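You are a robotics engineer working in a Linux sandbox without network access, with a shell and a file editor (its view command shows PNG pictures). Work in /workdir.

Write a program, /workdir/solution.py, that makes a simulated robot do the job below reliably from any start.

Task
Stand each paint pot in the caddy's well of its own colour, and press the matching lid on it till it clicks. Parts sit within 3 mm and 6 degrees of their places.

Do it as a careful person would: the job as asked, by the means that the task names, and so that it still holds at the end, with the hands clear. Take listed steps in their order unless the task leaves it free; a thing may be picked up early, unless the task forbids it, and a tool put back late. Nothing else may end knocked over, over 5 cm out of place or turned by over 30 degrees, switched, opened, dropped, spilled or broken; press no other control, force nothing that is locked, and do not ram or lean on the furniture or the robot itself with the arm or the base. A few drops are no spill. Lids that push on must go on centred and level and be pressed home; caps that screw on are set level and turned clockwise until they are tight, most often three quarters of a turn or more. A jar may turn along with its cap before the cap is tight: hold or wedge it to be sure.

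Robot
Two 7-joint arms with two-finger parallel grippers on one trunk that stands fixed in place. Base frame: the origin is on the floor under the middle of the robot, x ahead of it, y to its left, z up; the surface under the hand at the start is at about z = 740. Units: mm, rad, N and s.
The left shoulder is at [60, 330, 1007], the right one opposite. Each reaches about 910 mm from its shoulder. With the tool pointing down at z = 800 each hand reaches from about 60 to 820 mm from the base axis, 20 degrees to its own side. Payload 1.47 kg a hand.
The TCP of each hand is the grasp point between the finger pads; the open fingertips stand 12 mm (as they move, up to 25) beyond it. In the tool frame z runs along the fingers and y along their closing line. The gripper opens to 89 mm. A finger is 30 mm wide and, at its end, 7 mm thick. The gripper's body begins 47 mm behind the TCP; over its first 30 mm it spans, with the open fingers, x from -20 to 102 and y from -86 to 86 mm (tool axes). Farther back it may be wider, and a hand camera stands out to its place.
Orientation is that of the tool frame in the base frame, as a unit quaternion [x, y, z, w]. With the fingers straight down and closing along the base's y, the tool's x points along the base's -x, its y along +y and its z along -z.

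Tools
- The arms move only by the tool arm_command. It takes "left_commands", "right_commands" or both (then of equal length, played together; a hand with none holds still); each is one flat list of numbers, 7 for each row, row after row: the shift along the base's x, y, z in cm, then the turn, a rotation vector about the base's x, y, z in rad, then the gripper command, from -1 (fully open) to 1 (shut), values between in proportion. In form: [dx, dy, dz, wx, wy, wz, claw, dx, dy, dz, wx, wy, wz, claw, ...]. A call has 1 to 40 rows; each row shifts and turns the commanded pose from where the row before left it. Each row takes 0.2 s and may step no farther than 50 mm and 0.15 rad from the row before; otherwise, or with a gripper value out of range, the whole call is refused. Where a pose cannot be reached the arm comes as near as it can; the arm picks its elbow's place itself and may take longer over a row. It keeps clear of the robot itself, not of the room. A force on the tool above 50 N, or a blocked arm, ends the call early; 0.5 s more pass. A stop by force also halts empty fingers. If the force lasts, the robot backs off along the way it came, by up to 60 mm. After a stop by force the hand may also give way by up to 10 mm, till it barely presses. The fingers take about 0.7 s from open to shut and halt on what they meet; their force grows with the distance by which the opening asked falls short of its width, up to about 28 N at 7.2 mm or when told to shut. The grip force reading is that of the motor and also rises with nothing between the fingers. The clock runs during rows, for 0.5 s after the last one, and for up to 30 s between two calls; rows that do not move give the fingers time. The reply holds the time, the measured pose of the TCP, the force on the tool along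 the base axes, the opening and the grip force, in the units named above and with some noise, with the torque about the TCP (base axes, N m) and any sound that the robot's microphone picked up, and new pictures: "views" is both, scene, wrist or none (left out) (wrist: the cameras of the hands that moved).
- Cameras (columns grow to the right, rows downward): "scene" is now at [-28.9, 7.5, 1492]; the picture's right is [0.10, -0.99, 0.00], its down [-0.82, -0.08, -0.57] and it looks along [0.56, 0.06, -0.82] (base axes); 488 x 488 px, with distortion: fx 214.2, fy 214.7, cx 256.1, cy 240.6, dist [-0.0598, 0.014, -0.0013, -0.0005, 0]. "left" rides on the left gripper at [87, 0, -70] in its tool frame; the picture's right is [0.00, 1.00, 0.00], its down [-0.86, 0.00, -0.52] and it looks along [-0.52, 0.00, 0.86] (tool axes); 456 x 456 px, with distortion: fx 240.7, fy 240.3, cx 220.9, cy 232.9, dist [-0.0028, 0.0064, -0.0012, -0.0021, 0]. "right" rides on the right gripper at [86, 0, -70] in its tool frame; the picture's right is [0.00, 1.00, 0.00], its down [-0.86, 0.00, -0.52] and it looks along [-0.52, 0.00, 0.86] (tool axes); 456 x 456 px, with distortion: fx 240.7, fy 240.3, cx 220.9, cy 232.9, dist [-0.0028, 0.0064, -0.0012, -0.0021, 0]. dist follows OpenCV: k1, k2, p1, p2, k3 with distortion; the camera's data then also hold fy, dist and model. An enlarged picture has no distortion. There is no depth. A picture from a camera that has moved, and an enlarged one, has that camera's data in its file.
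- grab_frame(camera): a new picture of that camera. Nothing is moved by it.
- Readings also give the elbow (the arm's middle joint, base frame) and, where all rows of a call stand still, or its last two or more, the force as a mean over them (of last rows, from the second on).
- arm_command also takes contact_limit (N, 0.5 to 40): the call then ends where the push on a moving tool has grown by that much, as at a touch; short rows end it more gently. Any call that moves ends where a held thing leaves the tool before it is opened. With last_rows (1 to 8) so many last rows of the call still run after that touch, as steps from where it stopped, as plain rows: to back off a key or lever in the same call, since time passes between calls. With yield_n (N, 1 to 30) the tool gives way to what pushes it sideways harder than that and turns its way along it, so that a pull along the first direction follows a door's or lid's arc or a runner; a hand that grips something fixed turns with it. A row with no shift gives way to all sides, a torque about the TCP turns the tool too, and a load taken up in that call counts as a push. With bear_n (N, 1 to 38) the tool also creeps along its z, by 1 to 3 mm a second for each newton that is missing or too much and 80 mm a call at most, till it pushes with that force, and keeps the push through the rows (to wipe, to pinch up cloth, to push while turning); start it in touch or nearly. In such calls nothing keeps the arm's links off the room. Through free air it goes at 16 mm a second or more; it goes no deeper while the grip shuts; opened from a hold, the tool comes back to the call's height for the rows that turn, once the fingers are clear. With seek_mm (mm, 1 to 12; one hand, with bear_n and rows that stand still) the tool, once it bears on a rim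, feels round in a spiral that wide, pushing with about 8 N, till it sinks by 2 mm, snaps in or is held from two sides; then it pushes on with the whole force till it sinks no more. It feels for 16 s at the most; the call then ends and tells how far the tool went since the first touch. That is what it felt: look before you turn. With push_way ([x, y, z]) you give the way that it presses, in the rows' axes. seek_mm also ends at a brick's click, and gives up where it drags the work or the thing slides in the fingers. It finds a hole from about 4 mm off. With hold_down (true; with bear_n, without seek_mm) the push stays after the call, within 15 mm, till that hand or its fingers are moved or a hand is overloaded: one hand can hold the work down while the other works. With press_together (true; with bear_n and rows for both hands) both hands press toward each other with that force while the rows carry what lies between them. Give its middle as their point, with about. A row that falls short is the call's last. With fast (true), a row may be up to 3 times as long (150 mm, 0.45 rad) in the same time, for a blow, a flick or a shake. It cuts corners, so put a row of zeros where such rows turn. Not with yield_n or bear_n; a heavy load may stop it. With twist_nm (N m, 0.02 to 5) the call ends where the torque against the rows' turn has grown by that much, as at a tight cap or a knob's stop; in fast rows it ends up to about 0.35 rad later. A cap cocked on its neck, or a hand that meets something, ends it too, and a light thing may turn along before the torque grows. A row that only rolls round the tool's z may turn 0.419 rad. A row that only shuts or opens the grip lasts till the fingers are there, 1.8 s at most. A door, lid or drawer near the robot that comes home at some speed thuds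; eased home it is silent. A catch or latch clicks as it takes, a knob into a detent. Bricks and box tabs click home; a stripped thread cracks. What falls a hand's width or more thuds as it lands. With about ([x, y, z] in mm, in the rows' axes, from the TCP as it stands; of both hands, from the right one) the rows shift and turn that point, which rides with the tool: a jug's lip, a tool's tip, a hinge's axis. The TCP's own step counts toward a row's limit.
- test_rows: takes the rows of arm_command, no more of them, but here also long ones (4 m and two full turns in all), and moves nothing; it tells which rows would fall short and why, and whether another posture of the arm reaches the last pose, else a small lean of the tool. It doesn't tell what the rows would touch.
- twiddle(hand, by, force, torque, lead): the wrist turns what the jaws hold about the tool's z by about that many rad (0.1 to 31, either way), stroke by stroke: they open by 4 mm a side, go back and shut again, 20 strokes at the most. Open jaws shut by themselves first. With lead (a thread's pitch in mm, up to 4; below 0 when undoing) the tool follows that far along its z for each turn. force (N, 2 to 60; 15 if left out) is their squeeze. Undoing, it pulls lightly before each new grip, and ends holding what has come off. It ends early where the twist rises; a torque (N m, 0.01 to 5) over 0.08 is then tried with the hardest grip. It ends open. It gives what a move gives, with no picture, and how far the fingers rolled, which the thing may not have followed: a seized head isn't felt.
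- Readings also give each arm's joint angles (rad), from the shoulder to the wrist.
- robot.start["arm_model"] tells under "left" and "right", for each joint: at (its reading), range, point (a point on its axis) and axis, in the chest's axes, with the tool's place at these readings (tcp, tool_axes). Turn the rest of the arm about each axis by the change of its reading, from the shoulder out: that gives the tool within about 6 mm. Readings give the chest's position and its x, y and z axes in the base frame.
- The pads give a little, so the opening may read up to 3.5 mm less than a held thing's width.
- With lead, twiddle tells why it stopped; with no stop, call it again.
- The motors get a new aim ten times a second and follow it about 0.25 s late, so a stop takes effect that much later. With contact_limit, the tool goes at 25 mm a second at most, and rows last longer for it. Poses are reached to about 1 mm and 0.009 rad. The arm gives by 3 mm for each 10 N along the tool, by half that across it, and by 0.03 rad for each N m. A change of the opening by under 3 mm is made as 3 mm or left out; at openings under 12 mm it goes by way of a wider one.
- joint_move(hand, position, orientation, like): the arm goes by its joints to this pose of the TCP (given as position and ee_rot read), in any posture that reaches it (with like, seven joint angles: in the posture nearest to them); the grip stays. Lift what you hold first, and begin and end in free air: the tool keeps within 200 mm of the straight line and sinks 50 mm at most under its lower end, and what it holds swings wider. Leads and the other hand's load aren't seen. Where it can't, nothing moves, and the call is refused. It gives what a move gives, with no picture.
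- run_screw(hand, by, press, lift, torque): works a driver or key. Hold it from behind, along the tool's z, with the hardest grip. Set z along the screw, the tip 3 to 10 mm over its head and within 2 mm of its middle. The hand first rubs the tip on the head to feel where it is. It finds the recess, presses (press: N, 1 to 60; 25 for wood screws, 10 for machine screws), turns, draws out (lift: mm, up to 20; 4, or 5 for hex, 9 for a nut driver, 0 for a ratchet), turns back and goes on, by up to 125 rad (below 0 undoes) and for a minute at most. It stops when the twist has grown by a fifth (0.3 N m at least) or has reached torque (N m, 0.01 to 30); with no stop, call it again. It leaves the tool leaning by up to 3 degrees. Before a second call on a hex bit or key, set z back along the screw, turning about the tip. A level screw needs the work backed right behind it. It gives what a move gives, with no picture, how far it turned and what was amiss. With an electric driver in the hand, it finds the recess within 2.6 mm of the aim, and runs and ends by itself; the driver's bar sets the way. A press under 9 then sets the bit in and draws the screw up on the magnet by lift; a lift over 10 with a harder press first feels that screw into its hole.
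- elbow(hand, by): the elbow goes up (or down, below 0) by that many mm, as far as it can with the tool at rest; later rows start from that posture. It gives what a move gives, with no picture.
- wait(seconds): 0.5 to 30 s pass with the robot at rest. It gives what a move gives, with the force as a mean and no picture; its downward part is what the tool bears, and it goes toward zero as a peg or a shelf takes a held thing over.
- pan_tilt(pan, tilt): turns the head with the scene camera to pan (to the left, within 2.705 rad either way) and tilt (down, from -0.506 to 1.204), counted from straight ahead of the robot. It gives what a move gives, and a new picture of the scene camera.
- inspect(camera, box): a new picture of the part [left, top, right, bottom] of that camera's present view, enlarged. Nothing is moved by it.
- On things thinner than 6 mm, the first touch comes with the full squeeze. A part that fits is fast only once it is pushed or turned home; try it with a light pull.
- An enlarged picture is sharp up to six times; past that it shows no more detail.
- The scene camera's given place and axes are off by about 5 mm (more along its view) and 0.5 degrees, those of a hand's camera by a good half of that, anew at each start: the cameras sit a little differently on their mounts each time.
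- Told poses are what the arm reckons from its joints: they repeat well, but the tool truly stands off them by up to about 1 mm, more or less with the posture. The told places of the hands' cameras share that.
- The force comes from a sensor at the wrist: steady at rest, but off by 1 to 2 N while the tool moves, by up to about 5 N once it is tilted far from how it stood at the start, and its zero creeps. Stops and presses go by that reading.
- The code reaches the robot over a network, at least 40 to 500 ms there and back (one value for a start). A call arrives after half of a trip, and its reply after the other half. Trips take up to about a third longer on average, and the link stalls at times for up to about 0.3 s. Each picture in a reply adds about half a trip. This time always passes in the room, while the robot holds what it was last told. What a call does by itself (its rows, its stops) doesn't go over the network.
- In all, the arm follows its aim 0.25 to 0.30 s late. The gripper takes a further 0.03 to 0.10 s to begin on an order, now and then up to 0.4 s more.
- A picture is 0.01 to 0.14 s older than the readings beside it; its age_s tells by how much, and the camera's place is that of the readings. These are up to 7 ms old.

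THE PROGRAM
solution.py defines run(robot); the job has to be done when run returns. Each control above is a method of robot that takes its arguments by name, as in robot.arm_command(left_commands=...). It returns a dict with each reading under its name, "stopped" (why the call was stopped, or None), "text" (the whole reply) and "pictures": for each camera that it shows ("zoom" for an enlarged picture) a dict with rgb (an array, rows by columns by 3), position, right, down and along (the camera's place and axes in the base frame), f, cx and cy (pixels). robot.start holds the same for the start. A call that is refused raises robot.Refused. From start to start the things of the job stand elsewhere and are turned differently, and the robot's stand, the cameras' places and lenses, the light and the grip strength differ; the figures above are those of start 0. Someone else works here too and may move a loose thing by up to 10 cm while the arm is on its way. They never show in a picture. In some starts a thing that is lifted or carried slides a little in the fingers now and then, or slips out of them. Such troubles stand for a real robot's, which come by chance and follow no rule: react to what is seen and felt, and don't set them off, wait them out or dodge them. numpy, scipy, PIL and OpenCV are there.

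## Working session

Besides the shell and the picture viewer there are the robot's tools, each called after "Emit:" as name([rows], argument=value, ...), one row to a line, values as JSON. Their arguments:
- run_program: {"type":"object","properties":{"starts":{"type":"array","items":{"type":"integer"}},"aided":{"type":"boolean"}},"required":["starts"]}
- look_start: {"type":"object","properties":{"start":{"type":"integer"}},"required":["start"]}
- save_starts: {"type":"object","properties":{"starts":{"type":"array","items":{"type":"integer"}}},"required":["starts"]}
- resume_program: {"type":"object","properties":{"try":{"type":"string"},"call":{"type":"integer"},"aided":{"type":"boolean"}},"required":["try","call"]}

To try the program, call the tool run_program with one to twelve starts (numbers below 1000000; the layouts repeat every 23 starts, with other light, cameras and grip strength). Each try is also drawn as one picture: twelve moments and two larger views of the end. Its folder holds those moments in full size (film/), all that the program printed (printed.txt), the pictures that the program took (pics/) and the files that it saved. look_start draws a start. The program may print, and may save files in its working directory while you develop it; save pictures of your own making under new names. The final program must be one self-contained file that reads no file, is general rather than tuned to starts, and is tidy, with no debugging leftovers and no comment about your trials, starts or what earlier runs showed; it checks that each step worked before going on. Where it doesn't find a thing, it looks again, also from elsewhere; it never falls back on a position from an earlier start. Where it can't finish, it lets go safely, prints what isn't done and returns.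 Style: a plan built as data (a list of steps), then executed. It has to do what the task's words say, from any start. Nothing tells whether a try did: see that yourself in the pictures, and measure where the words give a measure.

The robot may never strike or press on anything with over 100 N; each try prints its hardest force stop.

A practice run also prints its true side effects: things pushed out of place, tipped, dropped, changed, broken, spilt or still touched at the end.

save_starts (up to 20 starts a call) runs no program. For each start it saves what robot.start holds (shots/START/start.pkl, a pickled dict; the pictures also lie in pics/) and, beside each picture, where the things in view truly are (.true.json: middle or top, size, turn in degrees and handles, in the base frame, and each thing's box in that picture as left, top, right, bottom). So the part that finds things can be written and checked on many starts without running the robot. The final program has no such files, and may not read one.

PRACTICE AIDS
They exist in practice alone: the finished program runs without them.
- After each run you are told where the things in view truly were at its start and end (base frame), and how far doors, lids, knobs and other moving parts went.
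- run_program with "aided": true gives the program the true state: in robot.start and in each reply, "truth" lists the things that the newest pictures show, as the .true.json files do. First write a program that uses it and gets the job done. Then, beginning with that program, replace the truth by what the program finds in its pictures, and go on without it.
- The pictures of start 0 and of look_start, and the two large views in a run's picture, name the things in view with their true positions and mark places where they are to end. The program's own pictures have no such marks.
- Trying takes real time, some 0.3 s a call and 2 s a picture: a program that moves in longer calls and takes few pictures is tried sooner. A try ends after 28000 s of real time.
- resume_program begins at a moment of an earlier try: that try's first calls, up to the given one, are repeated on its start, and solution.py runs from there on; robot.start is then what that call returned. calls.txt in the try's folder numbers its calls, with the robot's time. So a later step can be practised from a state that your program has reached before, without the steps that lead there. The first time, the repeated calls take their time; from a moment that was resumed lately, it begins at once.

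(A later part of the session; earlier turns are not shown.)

```bash
cd /workdir && ls && cat mk.sh && wc -l src/*.py && cat src/a_head.py src/b_view.py src/c_part.py
```

```text
cal.pkl
cal.py
colstat.py
dev_hook.py
dev_inject.py
dev_survey.py
devlib.py
dv.py
ev.sh
held.py
hollow.pkl
lay.py
m.png
m0.png
m1.png
mk.sh
mont.py
p2.py
pbase.py
pics
proto.py
runs
shots
solution.py
src
src_v1
st.py
start0
summ.py
t1.py
t10.py
t11.py
t12.py
t13.py
t14.py
t15.py
t16.py
t2.py
t3.py
t4.py
t5.py
t6.py
t7.py
t8.py
t9.py
x_press.py
x_rows.py
#!/bin/bash
cd /workdir; cat src/[a-z]_*.py "$@" > solution.py; python -c "import ast;ast.parse(open('solution.py').read())"; wc -l solution.py
   19 src/a_head.py
  261 src/b_view.py
  160 src/c_part.py
   38 src/d_hand.py
  248 src/e_arm.py
  123 src/f_room.py
  392 src/g_job.py
 1241 total
"""Stand six paint pots in the caddy's wells of their colours and press their lids on.

The head camera finds things roughly; a hand camera, trued on the caddy's rings, measures
them before each grasp and each placing.  Units: mm, rad, N; base frame unless said otherwise.
"""
from collections import Counter, namedtuple
from copy import copy
from functools import cache
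from itertools import product

import cv2
import numpy as np
from scipy.ndimage import gaussian_filter
from scipy.optimize import least_squares
from scipy.spatial.transform import Rotation

UP = np.array([0.0, 0.0, 1.0])
DEG = np.pi / 180

# ----------------------------------------------------------------------------- the kit

TABLE = 740.0
WORK_AREA = (230, -640), (1000, 640)   # corners of the table top's part that is searched

# Middles of the wells in the caddy's own frame.
WELLS = {"red": (-111.4, -43.8), "orange": (-89.5, 17.9), "yellow": (-32.8, 43.8),
         "green": (32.8, 43.8), "blue": (89.5, 17.9), "purple": (111.4, -43.8)}
RING = 27.55           # outer radius of the painted ring round a well
CADDY_TOP = TABLE + 26.0
CADDY_MARGIN = 34.0    # the caddy's edge runs this far outside the wells' middles

# Circles are (radius, height above the part's middle).  foot and head end the coloured body;
# rims are the edges of a pot's clear mouth and base, or a lid's groove and inner edge.
Shape = namedtuple("Shape", "radius height foot head rims")
SHAPES = {"pot": Shape(17.9, 38.0, (16.7, -17.5), (16.7, 12.6), [(16.5, 19.0), (17.7, 19.0), (17.6, -18.6)]),
          "lid": Shape(21.4, 12.0, (20.7, -6.3), (20.95, 5.35), [(18.0, 5.9), (18.5, -6.0)])}
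SEAT_HEIGHT = {"pot": 5.0, "lid": 23.0}   # a placed part's middle above the caddy's top
ENTRY = {"pot": 14.0, "lid": 7.0}         # how far it slides into the well, or over the pot
GRIP_RISE = {"pot": 17.0, "lid": 2.0}     # the fingertips stay this far above its foot
RIGHTS_ITSELF = {"pot": 15, "lid": 58}    # let go at up to this slant (degrees), it comes upright
CONVINCING = {"pot": 0.8, "lid": 0.95}    # the least score of a sighting by the head
CLOSE_UP = {"pot": 0.65, "lid": 0.8}      # the same for a hand's camera
CARRY_FLOOR = TABLE + 64.0                # hands and loads travel above this height

Sighting = namedtuple("Sighting", "middle axis score")


class Part(namedtuple("Part", "colour kind")):
    def __str__(self):
        return f"the {self.colour} {self.kind}"

    @property
    def shape(self):
        return SHAPES[self.kind]

    @property
    def width(self):
        return 2 * self.shape.radius


ORDER = ["yellow", "orange", "red", "purple", "blue", "green"]   # as the leaflet has it
PARTS = [Part(colour, kind) for kind in SHAPES for colour in ORDER]

# Log chroma with the table top at zero: each paint as seen bare and through a pot's wall.
PAINTS = {"red": ((0.89, 0.60), (0.52, 0.26)), "orange": ((0.58, 1.02), (0.46, 0.46)),
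          "yellow": ((0.25, 1.15), (0.235, 0.60)), "green": ((-0.29, 0.29), (-0.11, 0.14)),
          "blue": ((-0.25, -0.48), (-0.08, -0.28)), "purple": ((0.39, -0.29), (0.26, -0.14))}
BACKGROUNDS = {"table": (0.0, 0.0), "wood": (0.27, 0.43), "grey": (0.17, 0.11)}
TABLE_TINT = (-0.17, -0.10)   # the table top's own log chroma under white light


def unit(v):
    return v / np.maximum(np.linalg.norm(v, axis=-1, keepdims=True), 1e-9)


def heading(angle):
    return np.stack([np.cos(angle), np.sin(angle), 0 * angle], -1)


def spin(angle):
    return Rotation.from_rotvec(angle * UP).as_matrix()


class Caddy(namedtuple("Caddy", "x y yaw")):
    """Where the caddy stands: its middle and its turn."""

    def place(self, local):
        """Points of the caddy's top face in the base frame."""
        return np.asarray(local) @ spin(self.yaw)[:, :2].T + (self.x, self.y, CADDY_TOP)

    def well(self, colour):
        return self.place(WELLS[colour])

    def distance(self, points):
        """How far points lie outside the caddy's outline, seen from above (below 0: inside)."""
        local = (np.asarray(points)[..., :2] - self[:2]) @ spin(self.yaw)[:2, :2]
        normals = heading(np.arange(36) * 10 * DEG)[:, :2]
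        extent = (np.array(list(WELLS.values())) @ normals.T).max(0) + CADDY_MARGIN
        return (local @ normals.T - extent).max(-1)


# ----------------------------------------------------------------------------- pictures

def sample(image, pixels):
    """Values of an image at pixel positions; zero outside it."""
    flat = np.asarray(pixels, np.float32).reshape(-1, 2)
    rows = np.resize(flat, (len(flat) // 512 + 1, 512, 2))
    values = cv2.remap(image, rows, None, cv2.INTER_LINEAR)
    return values.reshape((-1,) + image.shape[2:])[:len(flat)].reshape(
        np.shape(pixels)[:-1] + image.shape[2:])


def chroma_of(rgb):
    r, g, b = np.moveaxis(np.log(rgb + 12), -1, 0)
    return np.stack([(r - g) / 2 ** 0.5, (r + g - 2 * b) / 6 ** 0.5], -1).astype(np.float32)


def table_tint(picture):
    """The log chroma that the table top has in this camera and this light."""
    rgb = cv2.blur(picture["rgb"].astype(np.float32), (5, 5))[::3, ::3]
    chroma = chroma_of(rgb[rgb.max(-1) > 60])
    tint = np.array(TABLE_TINT)
    for reach in (0.13, 0.1, 0.06):
        near = chroma[np.linalg.norm((chroma - tint) * (1.5, 1), axis=1) < reach]
        if len(near) > 100:
            tint = np.median(near, axis=0)
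    return tint


class View:
    """A picture with its camera.  mount (shift and turn, camera axes) corrects the told pose."""

    def __init__(self, picture, tint, mount=np.zeros(6), blur=0.8):
        self.picture = picture
        self.set_mount(mount)
        self.rgb = cv2.GaussianBlur(picture["rgb"].astype(np.float32), (0, 0), blur)
        self.size = self.rgb.shape[1]
        self.chroma = chroma_of(self.rgb) - np.float32(tint)
        self.open = np.ones(self.rgb.shape[:2], np.float32)   # 0 where blanked out
        self.masks = self.classify()
        dx, dy = (cv2.Sobel(self.rgb, -1, *order) / 8 for order in ((1, 0), (0, 1)))
        self.edges = np.dstack([(dx * dx - dy * dy).sum(-1), 2 * (dx * dy).sum(-1)])

    def set_mount(self, mount):
        axes = np.array([self.picture[k] for k in ("right", "down", "along")], float)
        self.eye = self.picture["position"] + mount[:3] @ axes
        self.axes = Rotation.from_rotvec(mount[3:]).as_matrix() @ axes

    def classify(self):
        """For each paint and background, the pixels that are nearest to it in colour."""
        gaps = {}
        for name, (bare, veiled) in PAINTS.items():
            span = np.float32(bare) - np.float32(veiled)
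            rel = self.chroma - np.float32(veiled)
            part = np.clip(rel @ span / (span @ span), 0, 1.6)
            gaps[name] = np.linalg.norm(rel - part[..., None] * span, axis=-1)
        for name, chroma in BACKGROUNDS.items():
            gaps[name] = np.linalg.norm(self.chroma - np.float32(chroma), axis=-1)
        nearest = np.argmin(list(gaps.values()), axis=0)
        nearest[self.rgb.max(-1) < 25] = -1
        return {name: cv2.GaussianBlur(np.float32(nearest == k), (0, 0), 0.8)
                for k, name in enumerate(gaps)}

    def project(self, points):
        cam = self.picture
        local = (points - self.eye) @ self.axes.T
        depth = np.maximum(local[..., 2], 1.0)
        x, y = local[..., 0] / depth, local[..., 1] / depth
        if "dist" in cam:
            k1, k2, p1, p2, k3 = cam["dist"]
            rr = np.minimum(x * x + y * y, 4.0)
            gain = 1 + rr * (k1 + rr * (k2 + rr * k3))
            x, y = (x * gain + 2 * p1 * x * y + p2 * (rr + 2 * x * x),
                    y * gain + 2 * p2 * x * y + p1 * (rr + 2 * y * y))
        pixels = np.stack([cam["f"] * x + cam["cx"], cam.get("fy", cam["f"]) * y + cam["cy"]], -1)
        return np.clip(pixels, -5000, 5000)

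    def box_round(self, pixel, half):
        middle = np.clip(pixel, half, self.size - half)
        return np.r_[middle - half, middle + half].astype(int).tolist()

    def without(self, bodies):
        """This view, with what lies behind convex bodies (given by their corners) blanked out."""
        view = copy(self)
        view.open = self.open.copy()
        for corners in bodies:
            hull = cv2.convexHull(self.project(corners).round().astype(np.int32))
            cv2.fillConvexPoly(view.open, hull, 0.0)
        return view


def plane_grid(low, high, height, step):
    xs, ys = (np.arange(a, b, step) for a, b in zip(low, high))
    return np.stack(np.meshgrid(xs, ys, [height], indexing="ij"), -1)[:, :, 0]


def seen_from_above(views, grid, name):
    """Where the views show this paint or background, laid out on a level grid."""
    pixels = [view.project(grid) for view in views]
    return np.max([sample(v.masks[name] * v.open, p) for v, p in zip(views, pixels)], 0)


# ----------------------------------------------------------------------------- finding the caddy

def spot_caddy(views, low, high):
    """Best match of the six rings with the caddy's middle within a box of the table."""
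    step, edge = 3.0, 44
    grid = plane_grid(np.subtract(low, edge * step), np.add(high, edge * step), CADDY_TOP, step)
    rows, columns = np.subtract(grid.shape[:2], 2 * edge)
    radius = np.hypot(*np.meshgrid(*[np.arange(-12, 13) * step] * 2))

    def matched(name, inner, outer):
        band = np.float32((radius > inner) & (radius < outer))
        return cv2.filter2D(seen_from_above(views, grid, name), -1, band / band.sum())

    surround = np.minimum(matched("wood", RING + 1, CADDY_MARGIN) * 3, 1)
    rings = {colour: matched(colour, 20, RING) * surround for colour in WELLS}
    matches = []
    for yaw in np.arange(180) * 2 * DEG:
        total = 0
        for colour, ring in rings.items():
            i, j = edge + np.round(spin(yaw)[:2, :2] @ WELLS[colour] / step).astype(int)
            total = total + ring[i:i + rows, j:j + columns]
        i, j = np.unravel_index(total.argmax(), total.shape)
        matches.append((total[i, j], Caddy(*grid[i + edge, j + edge, :2], yaw)))
    return max(matches)[1]


def ring_edges(view, caddy, window):
    """Rings' outer edges near where this caddy has them: (points on the caddy, pixels, normals)."""
    outward = heading(np.arange(72) * 5 * DEG)[:, :2]
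    offsets = np.linspace(-window, window, int(8 * window) + 1)
    found = []
    for colour, middle in WELLS.items():
        local = middle + RING * outward
        here = view.project(caddy.place(local))
        normal = unit(np.roll(here, -1, 0) - np.roll(here, 1, 0)) @ [[0, 1], [-1, 0]]
        rays = local[:, None] + offsets[:, None] * outward[:, None]
        inner, outer = (view.project(caddy.place(rays + gap * outward[:, None]))
                        for gap in (-0.8, 0.8))
        toward = np.subtract(PAINTS[colour][0], BACKGROUNDS["wood"])
        rise = (sample(view.chroma, inner) - sample(view.chroma, outer)) @ toward / (toward @ toward)
        rise *= sample(view.open, inner) * sample(view.open, outer) > 0.99
        peak = rise.argmax(1)
        weight = np.maximum(rise - 0.6 * rise.max(1, keepdims=True), 0) + 1e-9
        weight *= abs(offsets - offsets[peak][:, None]) < 1.5
        offset = weight @ offsets / weight.sum(1)
        edge = view.project(caddy.place(local + offset[:, None] * outward))
        beyond = view.project(caddy.place(local + (offset[:, None] + 2) * outward))
        good = ((rise.max(1) > 0.15) & (abs(offsets[peak]) < window - 0.3)
                & (sample(view.masks["wood"], beyond) > 0.3))
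        found.append(np.hstack([local, edge, normal])[good])
    return np.hsplit(np.vstack(found), 3)


def fit_caddy(views, caddy, true_mount=False):
    """Fit the rings' edges, and with true_mount the camera's mount as well.

    Returns the caddy, the mount and the number of edge points that agree with both.
    """
    start = np.r_[caddy, np.zeros(6 if true_mount else 0)]
    spread = np.array([50, 50, 1, 3, 3, 3, 0.006, 0.006, 0.006])[:len(start)]

    def misses(x, edges):
        rows = []
        for view, (local, pixels, normals) in zip(views, edges):
            if true_mount:
                view.set_mount(x[3:])
            rows.append(((view.project(Caddy(*x[:3]).place(local)) - pixels) * normals).sum(1))
        return np.concatenate(rows)

    x = start
    for window in (8, 4, 2, 2):
        edges = [ring_edges(view, Caddy(*x[:3]), window) for view in views]
        x = least_squares(lambda x: np.r_[misses(x, edges), 0.5 * (x - start) / spread], x,
                          loss="soft_l1", f_scale=window / 6, x_scale=spread).x
        agree = int((abs(misses(x, edges)) < 1.0).sum())
    return Caddy(*x[:3]), x[3:], agree



# ----------------------------------------------------------------------------- finding pots and lids

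def contours(eye, shape, middle, axis):
    """The lines that a part shows in a batch of poses: (points, is outline, is seen) for each."""
    toward = eye - middle
    rise = (toward * axis).sum(-1)
    front = toward - rise[:, None] * axis
    limit = np.arccos(shape.radius / np.maximum(np.linalg.norm(front, axis=-1), shape.radius + 0.1))
    front = unit(front + 1e-7)
    side = np.cross(axis, front)

    def on_wall(radius, height, angle):
        return (middle[:, None] + np.atleast_1d(height)[:, None] * axis[:, None]
                + radius * (np.cos(angle)[..., None] * front[:, None]
                            + np.sin(angle)[..., None] * side[:, None]))

    steps = np.linspace(-1, 1, 21)
    near, far = limit[:, None] * steps, np.pi + (np.pi - limit[:, None]) * steps
    always = np.ones(len(middle), bool)
    heights = np.linspace(shape.foot[1], shape.head[1], 8)
    lines = [(on_wall(shape.radius, heights, sign * limit[:, None]), always, always)
             for sign in (-1, 1)]
    for end, facing in ((shape.foot, rise < shape.foot[1]), (shape.head, rise > shape.head[1])):
        lines += [(on_wall(*end, near), ~facing, always), (on_wall(*end, far), facing, facing)]
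    for radius, height in shape.rims:
        facing = (rise - height) * height > 0
        lines += [(on_wall(radius, height, near), ~always, facing | (radius > shape.head[0] - 1)),
                  (on_wall(radius, height, far), ~always, facing)]
    return lines


def match(view, part, middle, axis):
    """How well a view shows the part in each pose: (edges on its lines, its colour inside alone)."""
    mask = view.masks[part.colour]
    starts, ends, outline, seen = [], [], [], []
    for points, is_outline, is_seen in contours(view.eye, part.shape, middle, axis):
        pixels = view.project(points)
        starts.append(pixels[:, :-1])
        ends.append(pixels[:, 1:])
        outline.append(np.repeat(is_outline[:, None], points.shape[1] - 1, 1))
        seen.append(np.repeat(is_seen[:, None], points.shape[1] - 1, 1))
    starts, ends, outline, seen = (np.hstack(a) for a in (starts, ends, outline, seen))
    here, length = (starts + ends) / 2, np.linalg.norm(ends - starts, axis=-1) * seen
    normal = unit(ends - starts) @ [[0, 1], [-1, 0]]
    normal *= np.sign(((here - view.project(middle)[:, None]) * normal).sum(-1, keepdims=True))
    weight = length * sample(view.open, here)

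    edges = sample(view.edges, here)
    across = (edges[..., 0] * (normal[..., 0] ** 2 - normal[..., 1] ** 2)
              + edges[..., 1] * 2 * normal[..., 0] * normal[..., 1])
    strength = np.sign(across) * (1 - 6 / (np.sqrt(abs(across)) + 6))
    gap = normal * (2.5 * view.picture["f"] / np.linalg.norm(middle - view.eye, axis=-1))[:, None, None]
    contrast = sample(mask, here - gap) - sample(mask, here + gap)

    def mean(values, among):
        total = np.maximum((weight * among).sum(1), 0.6 * (length * among).sum(1))
        return (values * weight * among).sum(1) / np.maximum(total, 1e-6)

    return mean(strength, seen), mean(contrast, outline)


def fit_part(views, part, pose_of, spread, colour_weight=0.5, pull=0.0, effort=1.0):
    """Search pose_of(parameters) round zero for the pose that the views show best."""
    rng = np.random.default_rng(0)
    count = int(effort * 30 * len(spread) ** 2)
    best, cover = np.zeros(len(spread)), np.diag(np.square(spread))
    for _ in range(4 + int(effort * 2 * len(spread))):
        tried = np.vstack([best, rng.multivariate_normal(best, cover, count)])
        middles, axes = pose_of(tried)
        edge, colour = np.mean([match(view, part, middles, axes) for view in views], 0)
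        score = edge + colour_weight * colour
        order = np.argsort(pull * np.linalg.norm(tried / spread, axis=1) - score)
        elite = tried[order[:count // 12]]
        best = elite[0]
        cover = 0.15 * cover + 0.85 * (elite - best).T @ (elite - best) / len(elite)
    return Sighting(middles[order[0]], axes[order[0]], score[order[0]])


def standing_near(middle):
    return lambda x: (middle + np.pad(x, ((0, 0), (0, 1))), np.tile(UP, (len(x), 1)))


def gripped_near(middle, axis, tool):
    """Poses that the flat pads allow: shifted, and turned about the closing line."""
    def pose_of(x):
        return middle + x[:, :3] @ tool.T, Rotation.from_rotvec(x[:, 3:] * tool[:, 1]).apply(axis)
    return pose_of


def lying_near(middle, axis):
    across = np.linalg.svd([axis])[2][1:]
    return lambda x: (middle + x[:, :3], unit(axis + x[:, 3:] @ across))


def thickest_paint(views, colour, spot):
    """The point near a spot that shows the most of a colour round it in all views."""
    grid = np.array([plane_grid(spot[:2] - 48, spot[:2] + 48, TABLE + height, 3.0)
                     for height in range(6, 72, 3)])
    paint = np.min([sample(view.masks[colour], view.project(grid)) for view in views], 0)
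    paint = gaussian_filter(paint, 3, mode="constant")
    return grid[np.unravel_index(paint.argmax(), paint.shape)]


def hollowness(view, seen):
    """Evidence that a lid's axis points to its hollow end, where the inner wall shows another shade."""
    toward = unit(view.eye - seen.middle)
    cosine = toward @ seen.axis
    sine, out = np.sqrt(1.001 - cosine ** 2), seen.axis * np.sign(cosine)
    away, angles = unit(out * abs(cosine) - toward), np.linspace(-0.7, 0.7, 15)[:, None]
    arc = np.cos(angles) * away + np.sin(angles) * np.cross(out, away)
    width = 9.5 * sine / max(abs(cosine), 0.35)
    rim, wall, floor = (np.log(sample(view.rgb, view.project(seen.middle + 6 * out + radius * arc)).sum(-1) + 9)
                        for radius in (19.7, min(18.3 - 0.55 * width, 15.7), 13.3 - width))
    return (min(np.median(abs(wall - rim) + abs(wall - floor)), 0.8) - 0.3) * cosine * sine


def fit_stray(views, part, middle):
    """Find a part that lies anyhow near this point."""
    axes = [heading(azimuth * DEG) * np.sin(slant * DEG) + UP * np.cos(slant * DEG)
            for slant, count in ((0, 1), (45, 6), (90, 10), (135, 6), (180, 1))
            for azimuth in np.arange(count) * 360 / count]

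    def refined(middle, axis, shift, turn, effort):
        return fit_part(views, part, lying_near(middle, axis), [shift] * 3 + [turn] * 2, effort=effort)

    rough = sorted((refined(middle, axis, 5, 0.2, 0.25) for axis in axes), key=lambda seen: -seen.score)
    seen = max((refined(*seen[:2], 2, 0.1, 0.5) for seen in rough[:4]), key=lambda seen: seen.score)
    if part.kind == "lid" and sum(hollowness(view, seen) for view in views) > 0:
        return refined(seen.middle, -seen.axis, 1, 0.05, 0.5)
    return seen


def paint_map(views, colour, height):
    """A level grid over the table, and how much of a colour the views show round its points."""
    grid = plane_grid(*WORK_AREA, height, 3.0)
    return grid, cv2.GaussianBlur(seen_from_above(views, grid, colour), (0, 0), 3)


def peaks(values, least):
    return (values == cv2.dilate(values, np.ones((11, 11)))) & (values > least)


def patches(views, colour, height, backdrop):
    """Middles of the part-sized patches of a colour that have some table top round them."""
    grid, paint = paint_map(views, colour, height)
    table = cv2.GaussianBlur(seen_from_above(views, grid, "table"), (0, 0), 8)
    return grid[peaks(paint, 0.4) & (table > 0.08) & (backdrop < 0.4)]


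def most_central(views, point):
    return min(views, key=lambda view: abs(view.project(point) - view.size / 2).max())


def hull_of(part, middle, axis=UP, margin=1.5):
    """Corners of a body that holds the part."""
    shape = part.shape
    across = np.linalg.svd([axis])[2][1:]
    circle = (shape.radius + margin) * heading(np.arange(16) * np.pi / 8)[:, :2] @ across
    return np.vstack([middle + circle + end * (shape.height / 2 + margin) * axis for end in (-1, 1)])
```

```bash
cd /workdir && cat src/d_hand.py src/e_arm.py src/f_room.py
```

```text
# ----------------------------------------------------------------------------- the hand's shape

def reach_of_fingers(width):
    """How far the fingertips stand beyond the TCP at this opening."""
    return np.interp(width, [0, 18, 31, 44.5, 53, 61, 75, 89],
                     [24.3, 25.2, 24.8, 23.7, 22.5, 21.0, 17.5, 12.3])


def hand_bodies(width):
    """Corners of convex bodies, in the tool frame, that hold the camera, wrist, palm and fingers."""
    tip, half = reach_of_fingers(width), width / 2

    def plate(z, x, y):
        return [(a, b, z) for a in x for b in y]

    bodies = [plate(-65, (70, 110), (-25, 25)) + plate(-105, (70, 110), (-25, 25)),
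              plate(-82, (-60, 72), (-50, 50)) + plate(-150, (-60, 72), (-50, 50)),
              plate(-47, (-25, 37), (-50, 50)) + plate(-82, (-25, 37), (-50, 50))]
    for side in (-1, 1):
        def section(back, across, thick):
            return plate(tip - back, (-across, across), (side * half, side * (half + thick)))
        bodies += [section(0, 15, 7) + section(9, 15, 13) + section(42, 15, 14),
                   section(42, 17, 18) + section(72, 19, 48)]
    return [np.array(body, float) for body in bodies]


@cache
def hand_corners(width):
    return np.vstack(hand_bodies(width))


@cache
def hand_points(width):
    """Points spread over the hand, in the tool frame."""
    points = np.vstack([(share * body[:, None] + (1 - share) * body).reshape(-1, 3)
                        for body in hand_bodies(width) for share in (0.25, 0.5)])
    return points[np.unique(np.round(points / 8), axis=0, return_index=True)[1]]

# ----------------------------------------------------------------------------- the arms

REST_JOINTS = [-0.5, -0.5, 0.0, 2.6, 0.0, 1.1, -0.5]


class Setback(Exception):
    """A step didn't go as planned and has to be begun again."""


class Pose(namedtuple("Pose", "position tool")):
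    """The TCP and the tool's axes (columns)."""

    def shifted(self, shift):
        return Pose(self.position + shift, self.tool)

    def raised(self, rise):
        return self.shifted(rise * UP)

    def place(self, local):
        return local @ self.tool.T + self.position

    def local(self, points):
        return (points - self.position) @ self.tool


def lean(azimuth, tilt):
    """Tool axes: camera on the side of azimuth, fingers tilted that way from straight down."""
    return Rotation.from_euler("ZYX", [azimuth, -tilt, np.pi]).as_matrix()


def upward(tilt):
    """The base's z in the axes of a tool that is tilted so."""
    return np.stack([np.sin(tilt), 0 * tilt, -np.cos(tilt)], -1)


class Hold(namedtuple("Hold", "middle axis")):
    """A part's middle and axis in the tool frame."""

    @classmethod
    def planned(cls, part, tilt):
        """The grip on an upright part with the fingers tilted so."""
        crossing = np.array([-np.clip(0.4 * tilt / DEG, -11, 11), 0, reach_of_fingers(part.width)])
        rise = GRIP_RISE[part.kind] + (15 - abs(crossing[0])) * abs(np.sin(tilt))
        return cls(crossing + (part.shape.height / 2 - rise) * upward(tilt), upward(tilt))

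    def overlap(self, part):
        """The length of the part's wall that lies well within the pads."""
        wall = self.middle + np.arange(0.5 - part.shape.height / 2, part.shape.height / 2)[:, None] * self.axis
        return np.sum((abs(wall[:, 0]) < 14) & (wall[:, 2] < reach_of_fingers(part.width) - 1))

    def landing(self, part):
        """How to let the part go so that it comes upright, or a pot that can't on its side.

        Returns the cost, the tool's tilt and the height of the part's middle above the table.
        """
        tilts = np.arange(-65, 63, 2.5) * DEG
        ups = upward(tilts).T
        height = -(hull_of(part, 0, self.axis, 0) @ ups).min(0)
        fall = np.maximum(1.5 - ((hand_corners(part.width + 8) - self.middle) @ ups).min(0) - height, 0)
        slant = np.arccos(np.clip(self.axis @ ups, -1, 1)) / DEG
        cost = slant / 10 + np.maximum(slant - RIGHTS_ITSELF[part.kind], 0)
        if part.kind == "pot":
            cost = np.minimum(cost, 15 + abs(slant - 90)) + fall
        return min(zip(cost + fall / 3, tilts, height + fall))

    @property
    def tilt(self):
        """The tool's tilt at which the part is upright."""
        return np.arctan2(self.axis[0], -self.axis[2])

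    def pose(self, middle, azimuth, tilt=None):
        """The tool's pose with the part's middle there; unless a tilt is given, the part is upright."""
        tool = lean(azimuth, self.tilt if tilt is None else tilt)
        return Pose(middle - tool @ self.middle, tool)


class Arm:
    def __init__(self, robot, side):
        self.robot, self.side, self.reply = robot, side, robot.start
        self.shoulder = np.add(robot.start["chest position"], robot.start["arm_model"][side]["point"][0])
        self.opening = 89.0
        self.tint, self.mount = None, np.zeros(6)
        self.load = None       # (part, hold) while the hand holds something
        self.resting = False
        self.clicks = 0

    def reading(self, name):
        return np.array(self.reply[f"{self.side}_{name}"], float)

    @property
    def pose(self):
        return Pose(self.reading("position"), Rotation.from_quat(self.reading("ee_rot")).as_matrix())

    @property
    def rest(self):
        return Pose(self.shoulder * (1, 1.45, 1) + (270, 0, -57), lean(0, 0))

    def facing(self, point):
        return np.arctan2(point[1] - self.shoulder[1], point[0] - self.shoulder[0])

    def angles(self, pose):
        """A pose's azimuth, counted so that the wrist stays within its range, and its tilt."""
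        facing = self.facing(pose.position)
        across = spin(-facing) @ pose.tool[:, 1]
        return np.array([facing + np.arctan2(across[0], -across[1]),
                         np.arctan2(pose.tool[2, 0], -pose.tool[2, 2])])

    def reaches(self, pose):
        """Whether the wrist stays well inside the arm's range."""
        along = pose.tool[:, 2]
        span = self.shoulder - (pose.position - 247 * along)
        axial = span @ along
        return 230 < np.hypot(axial, np.linalg.norm(span - axial * along) - 76) < 625

    def rows_through(self, poses, step, turn_step):
        rows, last = [], self.pose
        for pose in poses:
            shift = pose.position - last.position
            turn = Rotation.from_matrix(pose.tool @ last.tool.T).as_rotvec()
            count = int(max(np.linalg.norm(shift) / step, np.linalg.norm(turn) / turn_step)) + 1
            rows += [[*shift / count / 10, *turn / count, 1 - 2 * self.opening / 89]] * count
            last = pose
        return rows

    def can_go(self, *poses):
        """Whether the arm gets through these poses from its present posture."""
        commands = {f"{self.side}_commands": np.ravel(self.rows_through(poses, 400, 1)).tolist()}
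        return "every row is in reach" in self.robot.test_rows(**commands)["text"]

    def move(self, *poses, opening=None, step=45.0, still=0, **options):
        """Go through the poses in straight lines; tells whether no stop ended the move early."""
        self.opening = self.opening if opening is None else opening
        rows = self.rows_through(poses, step, 0.14)
        rows += [[0] * 6 + [1 - 2 * self.opening / 89]] * max(still, not rows)
        for first in range(0, len(rows), 40):
            commands = {f"{self.side}_commands": np.ravel(rows[first:first + 40]).tolist()}
            self.reply = self.robot.arm_command(**commands, **options)
            self.resting = False
            self.clicks += any(sound in self.reply["text"] for sound in ("heard: snap", "heard: click"))
            if self.load and self.reading("width") < self.load[0].width - 8:
                part, self.load = self.load[0], None
                raise Setback(f"{part} slipped out of the fingers")
            if self.reply["stopped"]:
                return False
        return True

    def go(self, *poses, **options):
        """Move through free air, and make sure of getting there."""
        for _ in range(4):
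            if not self.move(*poses, **options):
                raise Setback(f"the {self.side} arm was stopped: {self.reply['stopped']}")
            poses = poses[-1:]
            if np.linalg.norm(self.pose.position - poses[0].position) < 3:
                return
        raise Setback(f"the {self.side} arm fell short of its aim")

    def descend(self, pose):
        """Go down among the things on the table, ready to stop at a touch."""
        self.move(pose, step=5, contact_limit=5)
        if self.pose.position[2] > pose.position[2] + 3.5:
            raise Setback(f"something is in the way of the {self.side} hand")

    def settle(self):
        """Take up the resting posture."""
        if (abs(self.reading("joint angles") - REST_JOINTS).max() > 0.6
                or np.linalg.norm(self.pose.position - self.rest.position) > 20):
            self.reply = self.robot.joint_move(
                hand=self.side, position=self.rest.position.tolist(), like=REST_JOINTS,
                orientation=Rotation.from_matrix(self.rest.tool).as_quat().tolist())
        self.resting = True

    def rise(self, floor=CARRY_FLOOR):
        """Go straight up till the hand and its load are above a height."""
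        lack = floor - self.pose.place(self.points())[:, 2].min()
        if lack > 1:
            self.go(self.pose.raised(lack), step=15)

    def points(self):
        """Points on the hand and its load, in the tool frame."""
        if self.load:
            part, hold = self.load
            return np.vstack([hand_points(part.width), hull_of(part, *hold, 0)])
        return hand_points(self.opening)

    def view_of(self, picture, blur=0.8):
        if self.tint is None:
            self.tint = table_tint(picture)
        body = [self.pose.place(corners) for corners in hand_bodies(self.reading("width"))[2:]]
        return View(picture, self.tint, self.mount, blur).without(body)

    def look(self):
        """A picture from the hand's camera, taken at rest."""
        self.move(still=2, views="wrist")
        return self.view_of(self.reply["pictures"][self.side])

    def enlarge(self, view, point):
        """The surroundings of a point in the present view, enlarged."""
        reply = self.robot.inspect(camera=self.side, box=view.box_round(view.project(point), 80))
        return self.view_of(reply["pictures"]["zoom"], blur=1.5)

    def check_hold(self, view):
        """Measure anew how the load lies in the fingers."""
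        part, hold = self.load
        middle, axis = self.pose.place(hold.middle), self.pose.tool @ hold.axis
        seen = fit_part([self.enlarge(view, middle)], part, gripped_near(middle, axis, self.pose.tool),
                        [3, 1, 3, 0.04], 0.2, pull=0.01)
        self.load = part, Hold(self.pose.local(seen.middle), seen.axis @ self.pose.tool)
        return self.load[1]

    def grip(self, part, seen, grasp):
        """Go down to the grasp, shut the fingers on the part and lift it."""
        self.descend(grasp)
        opening = self.opening
        self.move(opening=0)
        if not -3.5 < self.reading("width") - part.width < 2:
            self.move(opening=opening)
            raise Setback(f"the fingers missed {part}")
        flat = (1, 0, 1)
        self.load = part, Hold(self.pose.local(seen.middle) * flat, unit(seen.axis @ self.pose.tool * flat))
        self.rise()

    def lower(self, home, entry=0.0):
        """Let the load down to a pose, feeling for the way in if it sticks; tells how far it fell short."""
        self.move(home.raised(-6), step=2.5, contact_limit=5)
        if entry and entry / 2 < self.pose.position[2] - home.position[2] < entry + 4:
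            self.move(still=3, bear_n=8, seek_mm=3, push_way=[0, 0, -1])
        return self.pose.position[2] - home.position[2]

    def release(self):
        part, self.load = self.load[0], None
        self.move(opening=part.width + 8)
        self.rise()

    def press(self):
        """Press straight down, harder step by step, till something clicks; tells whether it did."""
        clicks, start, pushed = self.clicks, self.pose, np.zeros(3)
        for _ in range(16):
            force = self.reading("contact_force")
            if self.clicks > clicks or force[2] > 46:
                break
            step = 0.4 * np.array([force[0], force[1], -min(49 - force[2], 12)])
            pushed += step
            if not self.move(self.pose.shifted(step), still=2):
                break
        self.move(self.pose.shifted(-pushed))
        self.go(start.raised(25), step=15)
        return self.clicks > clicks


# ----------------------------------------------------------------------------- what stands where

class Room:
    """The caddy, the parts and whatever else takes up space on the table."""

    LOW, HIGH, STEP = (150, -800), (1150, 800), 4.0

    def __init__(self):
        self.caddy = None
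        self.loose = {}       # parts that lie about, with how they were last seen
        self.seated = set()   # parts that are in their places
        self.clutter = []     # (height, map of the distance to other things that are so high)
        self.backdrop = dict.fromkeys(ORDER, 0.0)   # maps of where other things show each colour

    def seat(self, part, caddy=None):
        """Where the part's middle belongs."""
        return (caddy or self.caddy).well(part.colour) + SEAT_HEIGHT[part.kind] * UP

    def is_home(self, part, seen):
        return np.linalg.norm(seen.middle - self.seat(part)) < 3.5 and seen.axis[2] > np.cos(8 * DEG)

    def seated_hulls(self, caddy):
        return [hull_of(part, self.seat(part, caddy)) for part in self.seated]

    def known_hulls(self, colours=ORDER):
        hulls = {part: hull_of(part, seen.middle, seen.axis, 4) for part, seen in self.loose.items()}
        hulls.update({part: hull_of(part, self.seat(part), UP, 4) for part in self.seated})
        return [hull for part, hull in hulls.items() if part.colour in colours]

    def find_caddy(self, views, low, high, guess=None):
        """Fit the caddy from a guess, or else search a box of the table for it."""
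        for caddy in [guess] * (guess is not None) + [None]:
            caddy = caddy or spot_caddy(views, low, high)
            for _ in range(2):
                caddy, _, agree = fit_caddy([view.without(self.seated_hulls(caddy)) for view in views], caddy)
            if agree >= 50:
                self.caddy = caddy
                return
        raise Setback("the caddy isn't to be seen")

    def follow_caddy(self, views):
        """Measure the caddy anew, which may have been moved."""
        self.find_caddy(views, np.subtract(self.caddy[:2], 130), np.add(self.caddy[:2], 130), self.caddy)

    def find_parts(self, views):
        """Find the parts that stand on the table."""
        self.loose = {}
        for part in PARTS:
            if part not in self.seated:
                spots = patches(views, part.colour, TABLE + part.shape.height / 2, self.backdrop[part.colour])
                seen = [fit_part([most_central(views, spot)], part, standing_near(spot), [8, 8])
                        for spot in spots if self.caddy.distance(spot) > 0]
                best = max(seen, key=lambda sighting: sighting.score, default=None)
                if best and best.score > CONVINCING[part.kind]:
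                    self.loose[part] = best

    def other_paint(self, views, colour):
        """Map of a colour where neither a known part nor the caddy's ring accounts for it."""
        ring = self.caddy.well(colour) + (RING + 2) * heading(np.arange(16) * np.pi / 8)
        known = self.known_hulls([colour]) + [ring]
        return paint_map([view.without(known) for view in views], colour, TABLE + 15)

    def map_backdrop(self, views):
        self.backdrop = {colour: cv2.dilate(self.other_paint(views, colour)[1], np.ones((9, 9)))
                         for colour in ORDER}

    def likely_spots(self, views, part, near):
        """Where a part may lie that was lost near a point, the likeliest first."""
        grid, paint = self.other_paint(views, part.colour)
        news = paint - 0.8 * self.backdrop[part.colour]
        found = peaks(news, 0.12)
        spots = [*zip(news[found], grid[found]), (0.3, self.seat(part))]
        spots.sort(key=lambda spot: np.linalg.norm(spot[1] - near) / 1000 - spot[0])
        return [spot for _, spot in spots]

    def map_clutter(self, views):
        """Chart the other things.  Broad bright ones count as boards that lean back, like the leaflet."""
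        outline = np.vstack([middle + 48 * heading(np.arange(12) * np.pi / 6)[:, :2]
                             for middle in WELLS.values()])
        block = np.vstack([self.caddy.place(outline) - depth * UP for depth in (0, CADDY_TOP - TABLE)])
        views = [view.without([block] + self.known_hulls()) for view in views]
        grid = plane_grid(self.LOW, self.HIGH, TABLE, self.STEP)
        light = np.max([sample(v.rgb.max(-1) * v.open, v.project(grid)) for v in views], 0)
        bare = seen_from_above(views, grid, "table") > 0.3

        def solid(mask, width):
            return cv2.morphologyEx(np.uint8(mask), cv2.MORPH_OPEN, np.ones((width, width)))

        taken = solid(~bare & (light > 0), 3)
        bright = np.float32(taken & (light > 0.7 * np.median(light[bare])))
        tall = solid(cv2.blur(bright, (5, 5)) > 0.5, 18)
        layers = [(25, taken)] + [(height + 30, tall & np.roll(tall, int(height / 2 / self.STEP), 0))
                                  for height in range(25, 250, 30)]
        self.clutter = [(TABLE + height, self.STEP * cv2.distanceTransform(1 - mask, cv2.DIST_L2, 5))
                        for height, mask in layers]

    def gaps(self, points, ignore=None):
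        """How far each point is from the things on the table."""
        flat, height = points[:, :2], points[:, 2]
        gaps = [np.maximum(self.caddy.distance(points), height - CADDY_TOP)]
        stands = {part: (self.seat(part), UP) for part in self.seated}
        stands.update({part: seen[:2] for part, seen in self.loose.items()})
        for part, (middle, axis) in stands.items():
            if part != ignore:
                hull = hull_of(part, middle, axis, 0)
                radius = np.linalg.norm((hull - middle)[:, :2], axis=1).max()
                gaps.append(np.maximum(np.linalg.norm(flat - middle[:2], axis=1) - radius,
                                       height - hull[:, 2].max()))
        cells = (np.clip(flat, self.LOW, np.subtract(self.HIGH, 8)) - self.LOW)[:, ::-1] / self.STEP
        gaps += [np.maximum(sample(distance, cells), height - top) for top, distance in self.clutter]
        return np.min(gaps, 0)

    def tightness(self, points, ignore):
        """The cost of bringing these points of a hand so near to other things."""
        return max(7 - self.gaps(points, ignore).min(), 0) ** 2 / 4

    def free_spots(self, near):
        """Points of the table top in easy reach, those with room round them and near a point first."""
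        grid = plane_grid((400, -420), (660, 440), TABLE, 20.0).reshape(-1, 3)
        merit = np.minimum(self.gaps(grid), 110) - 0.1 * np.linalg.norm(grid - near, axis=1)
        return grid[np.argsort(-merit)]
```

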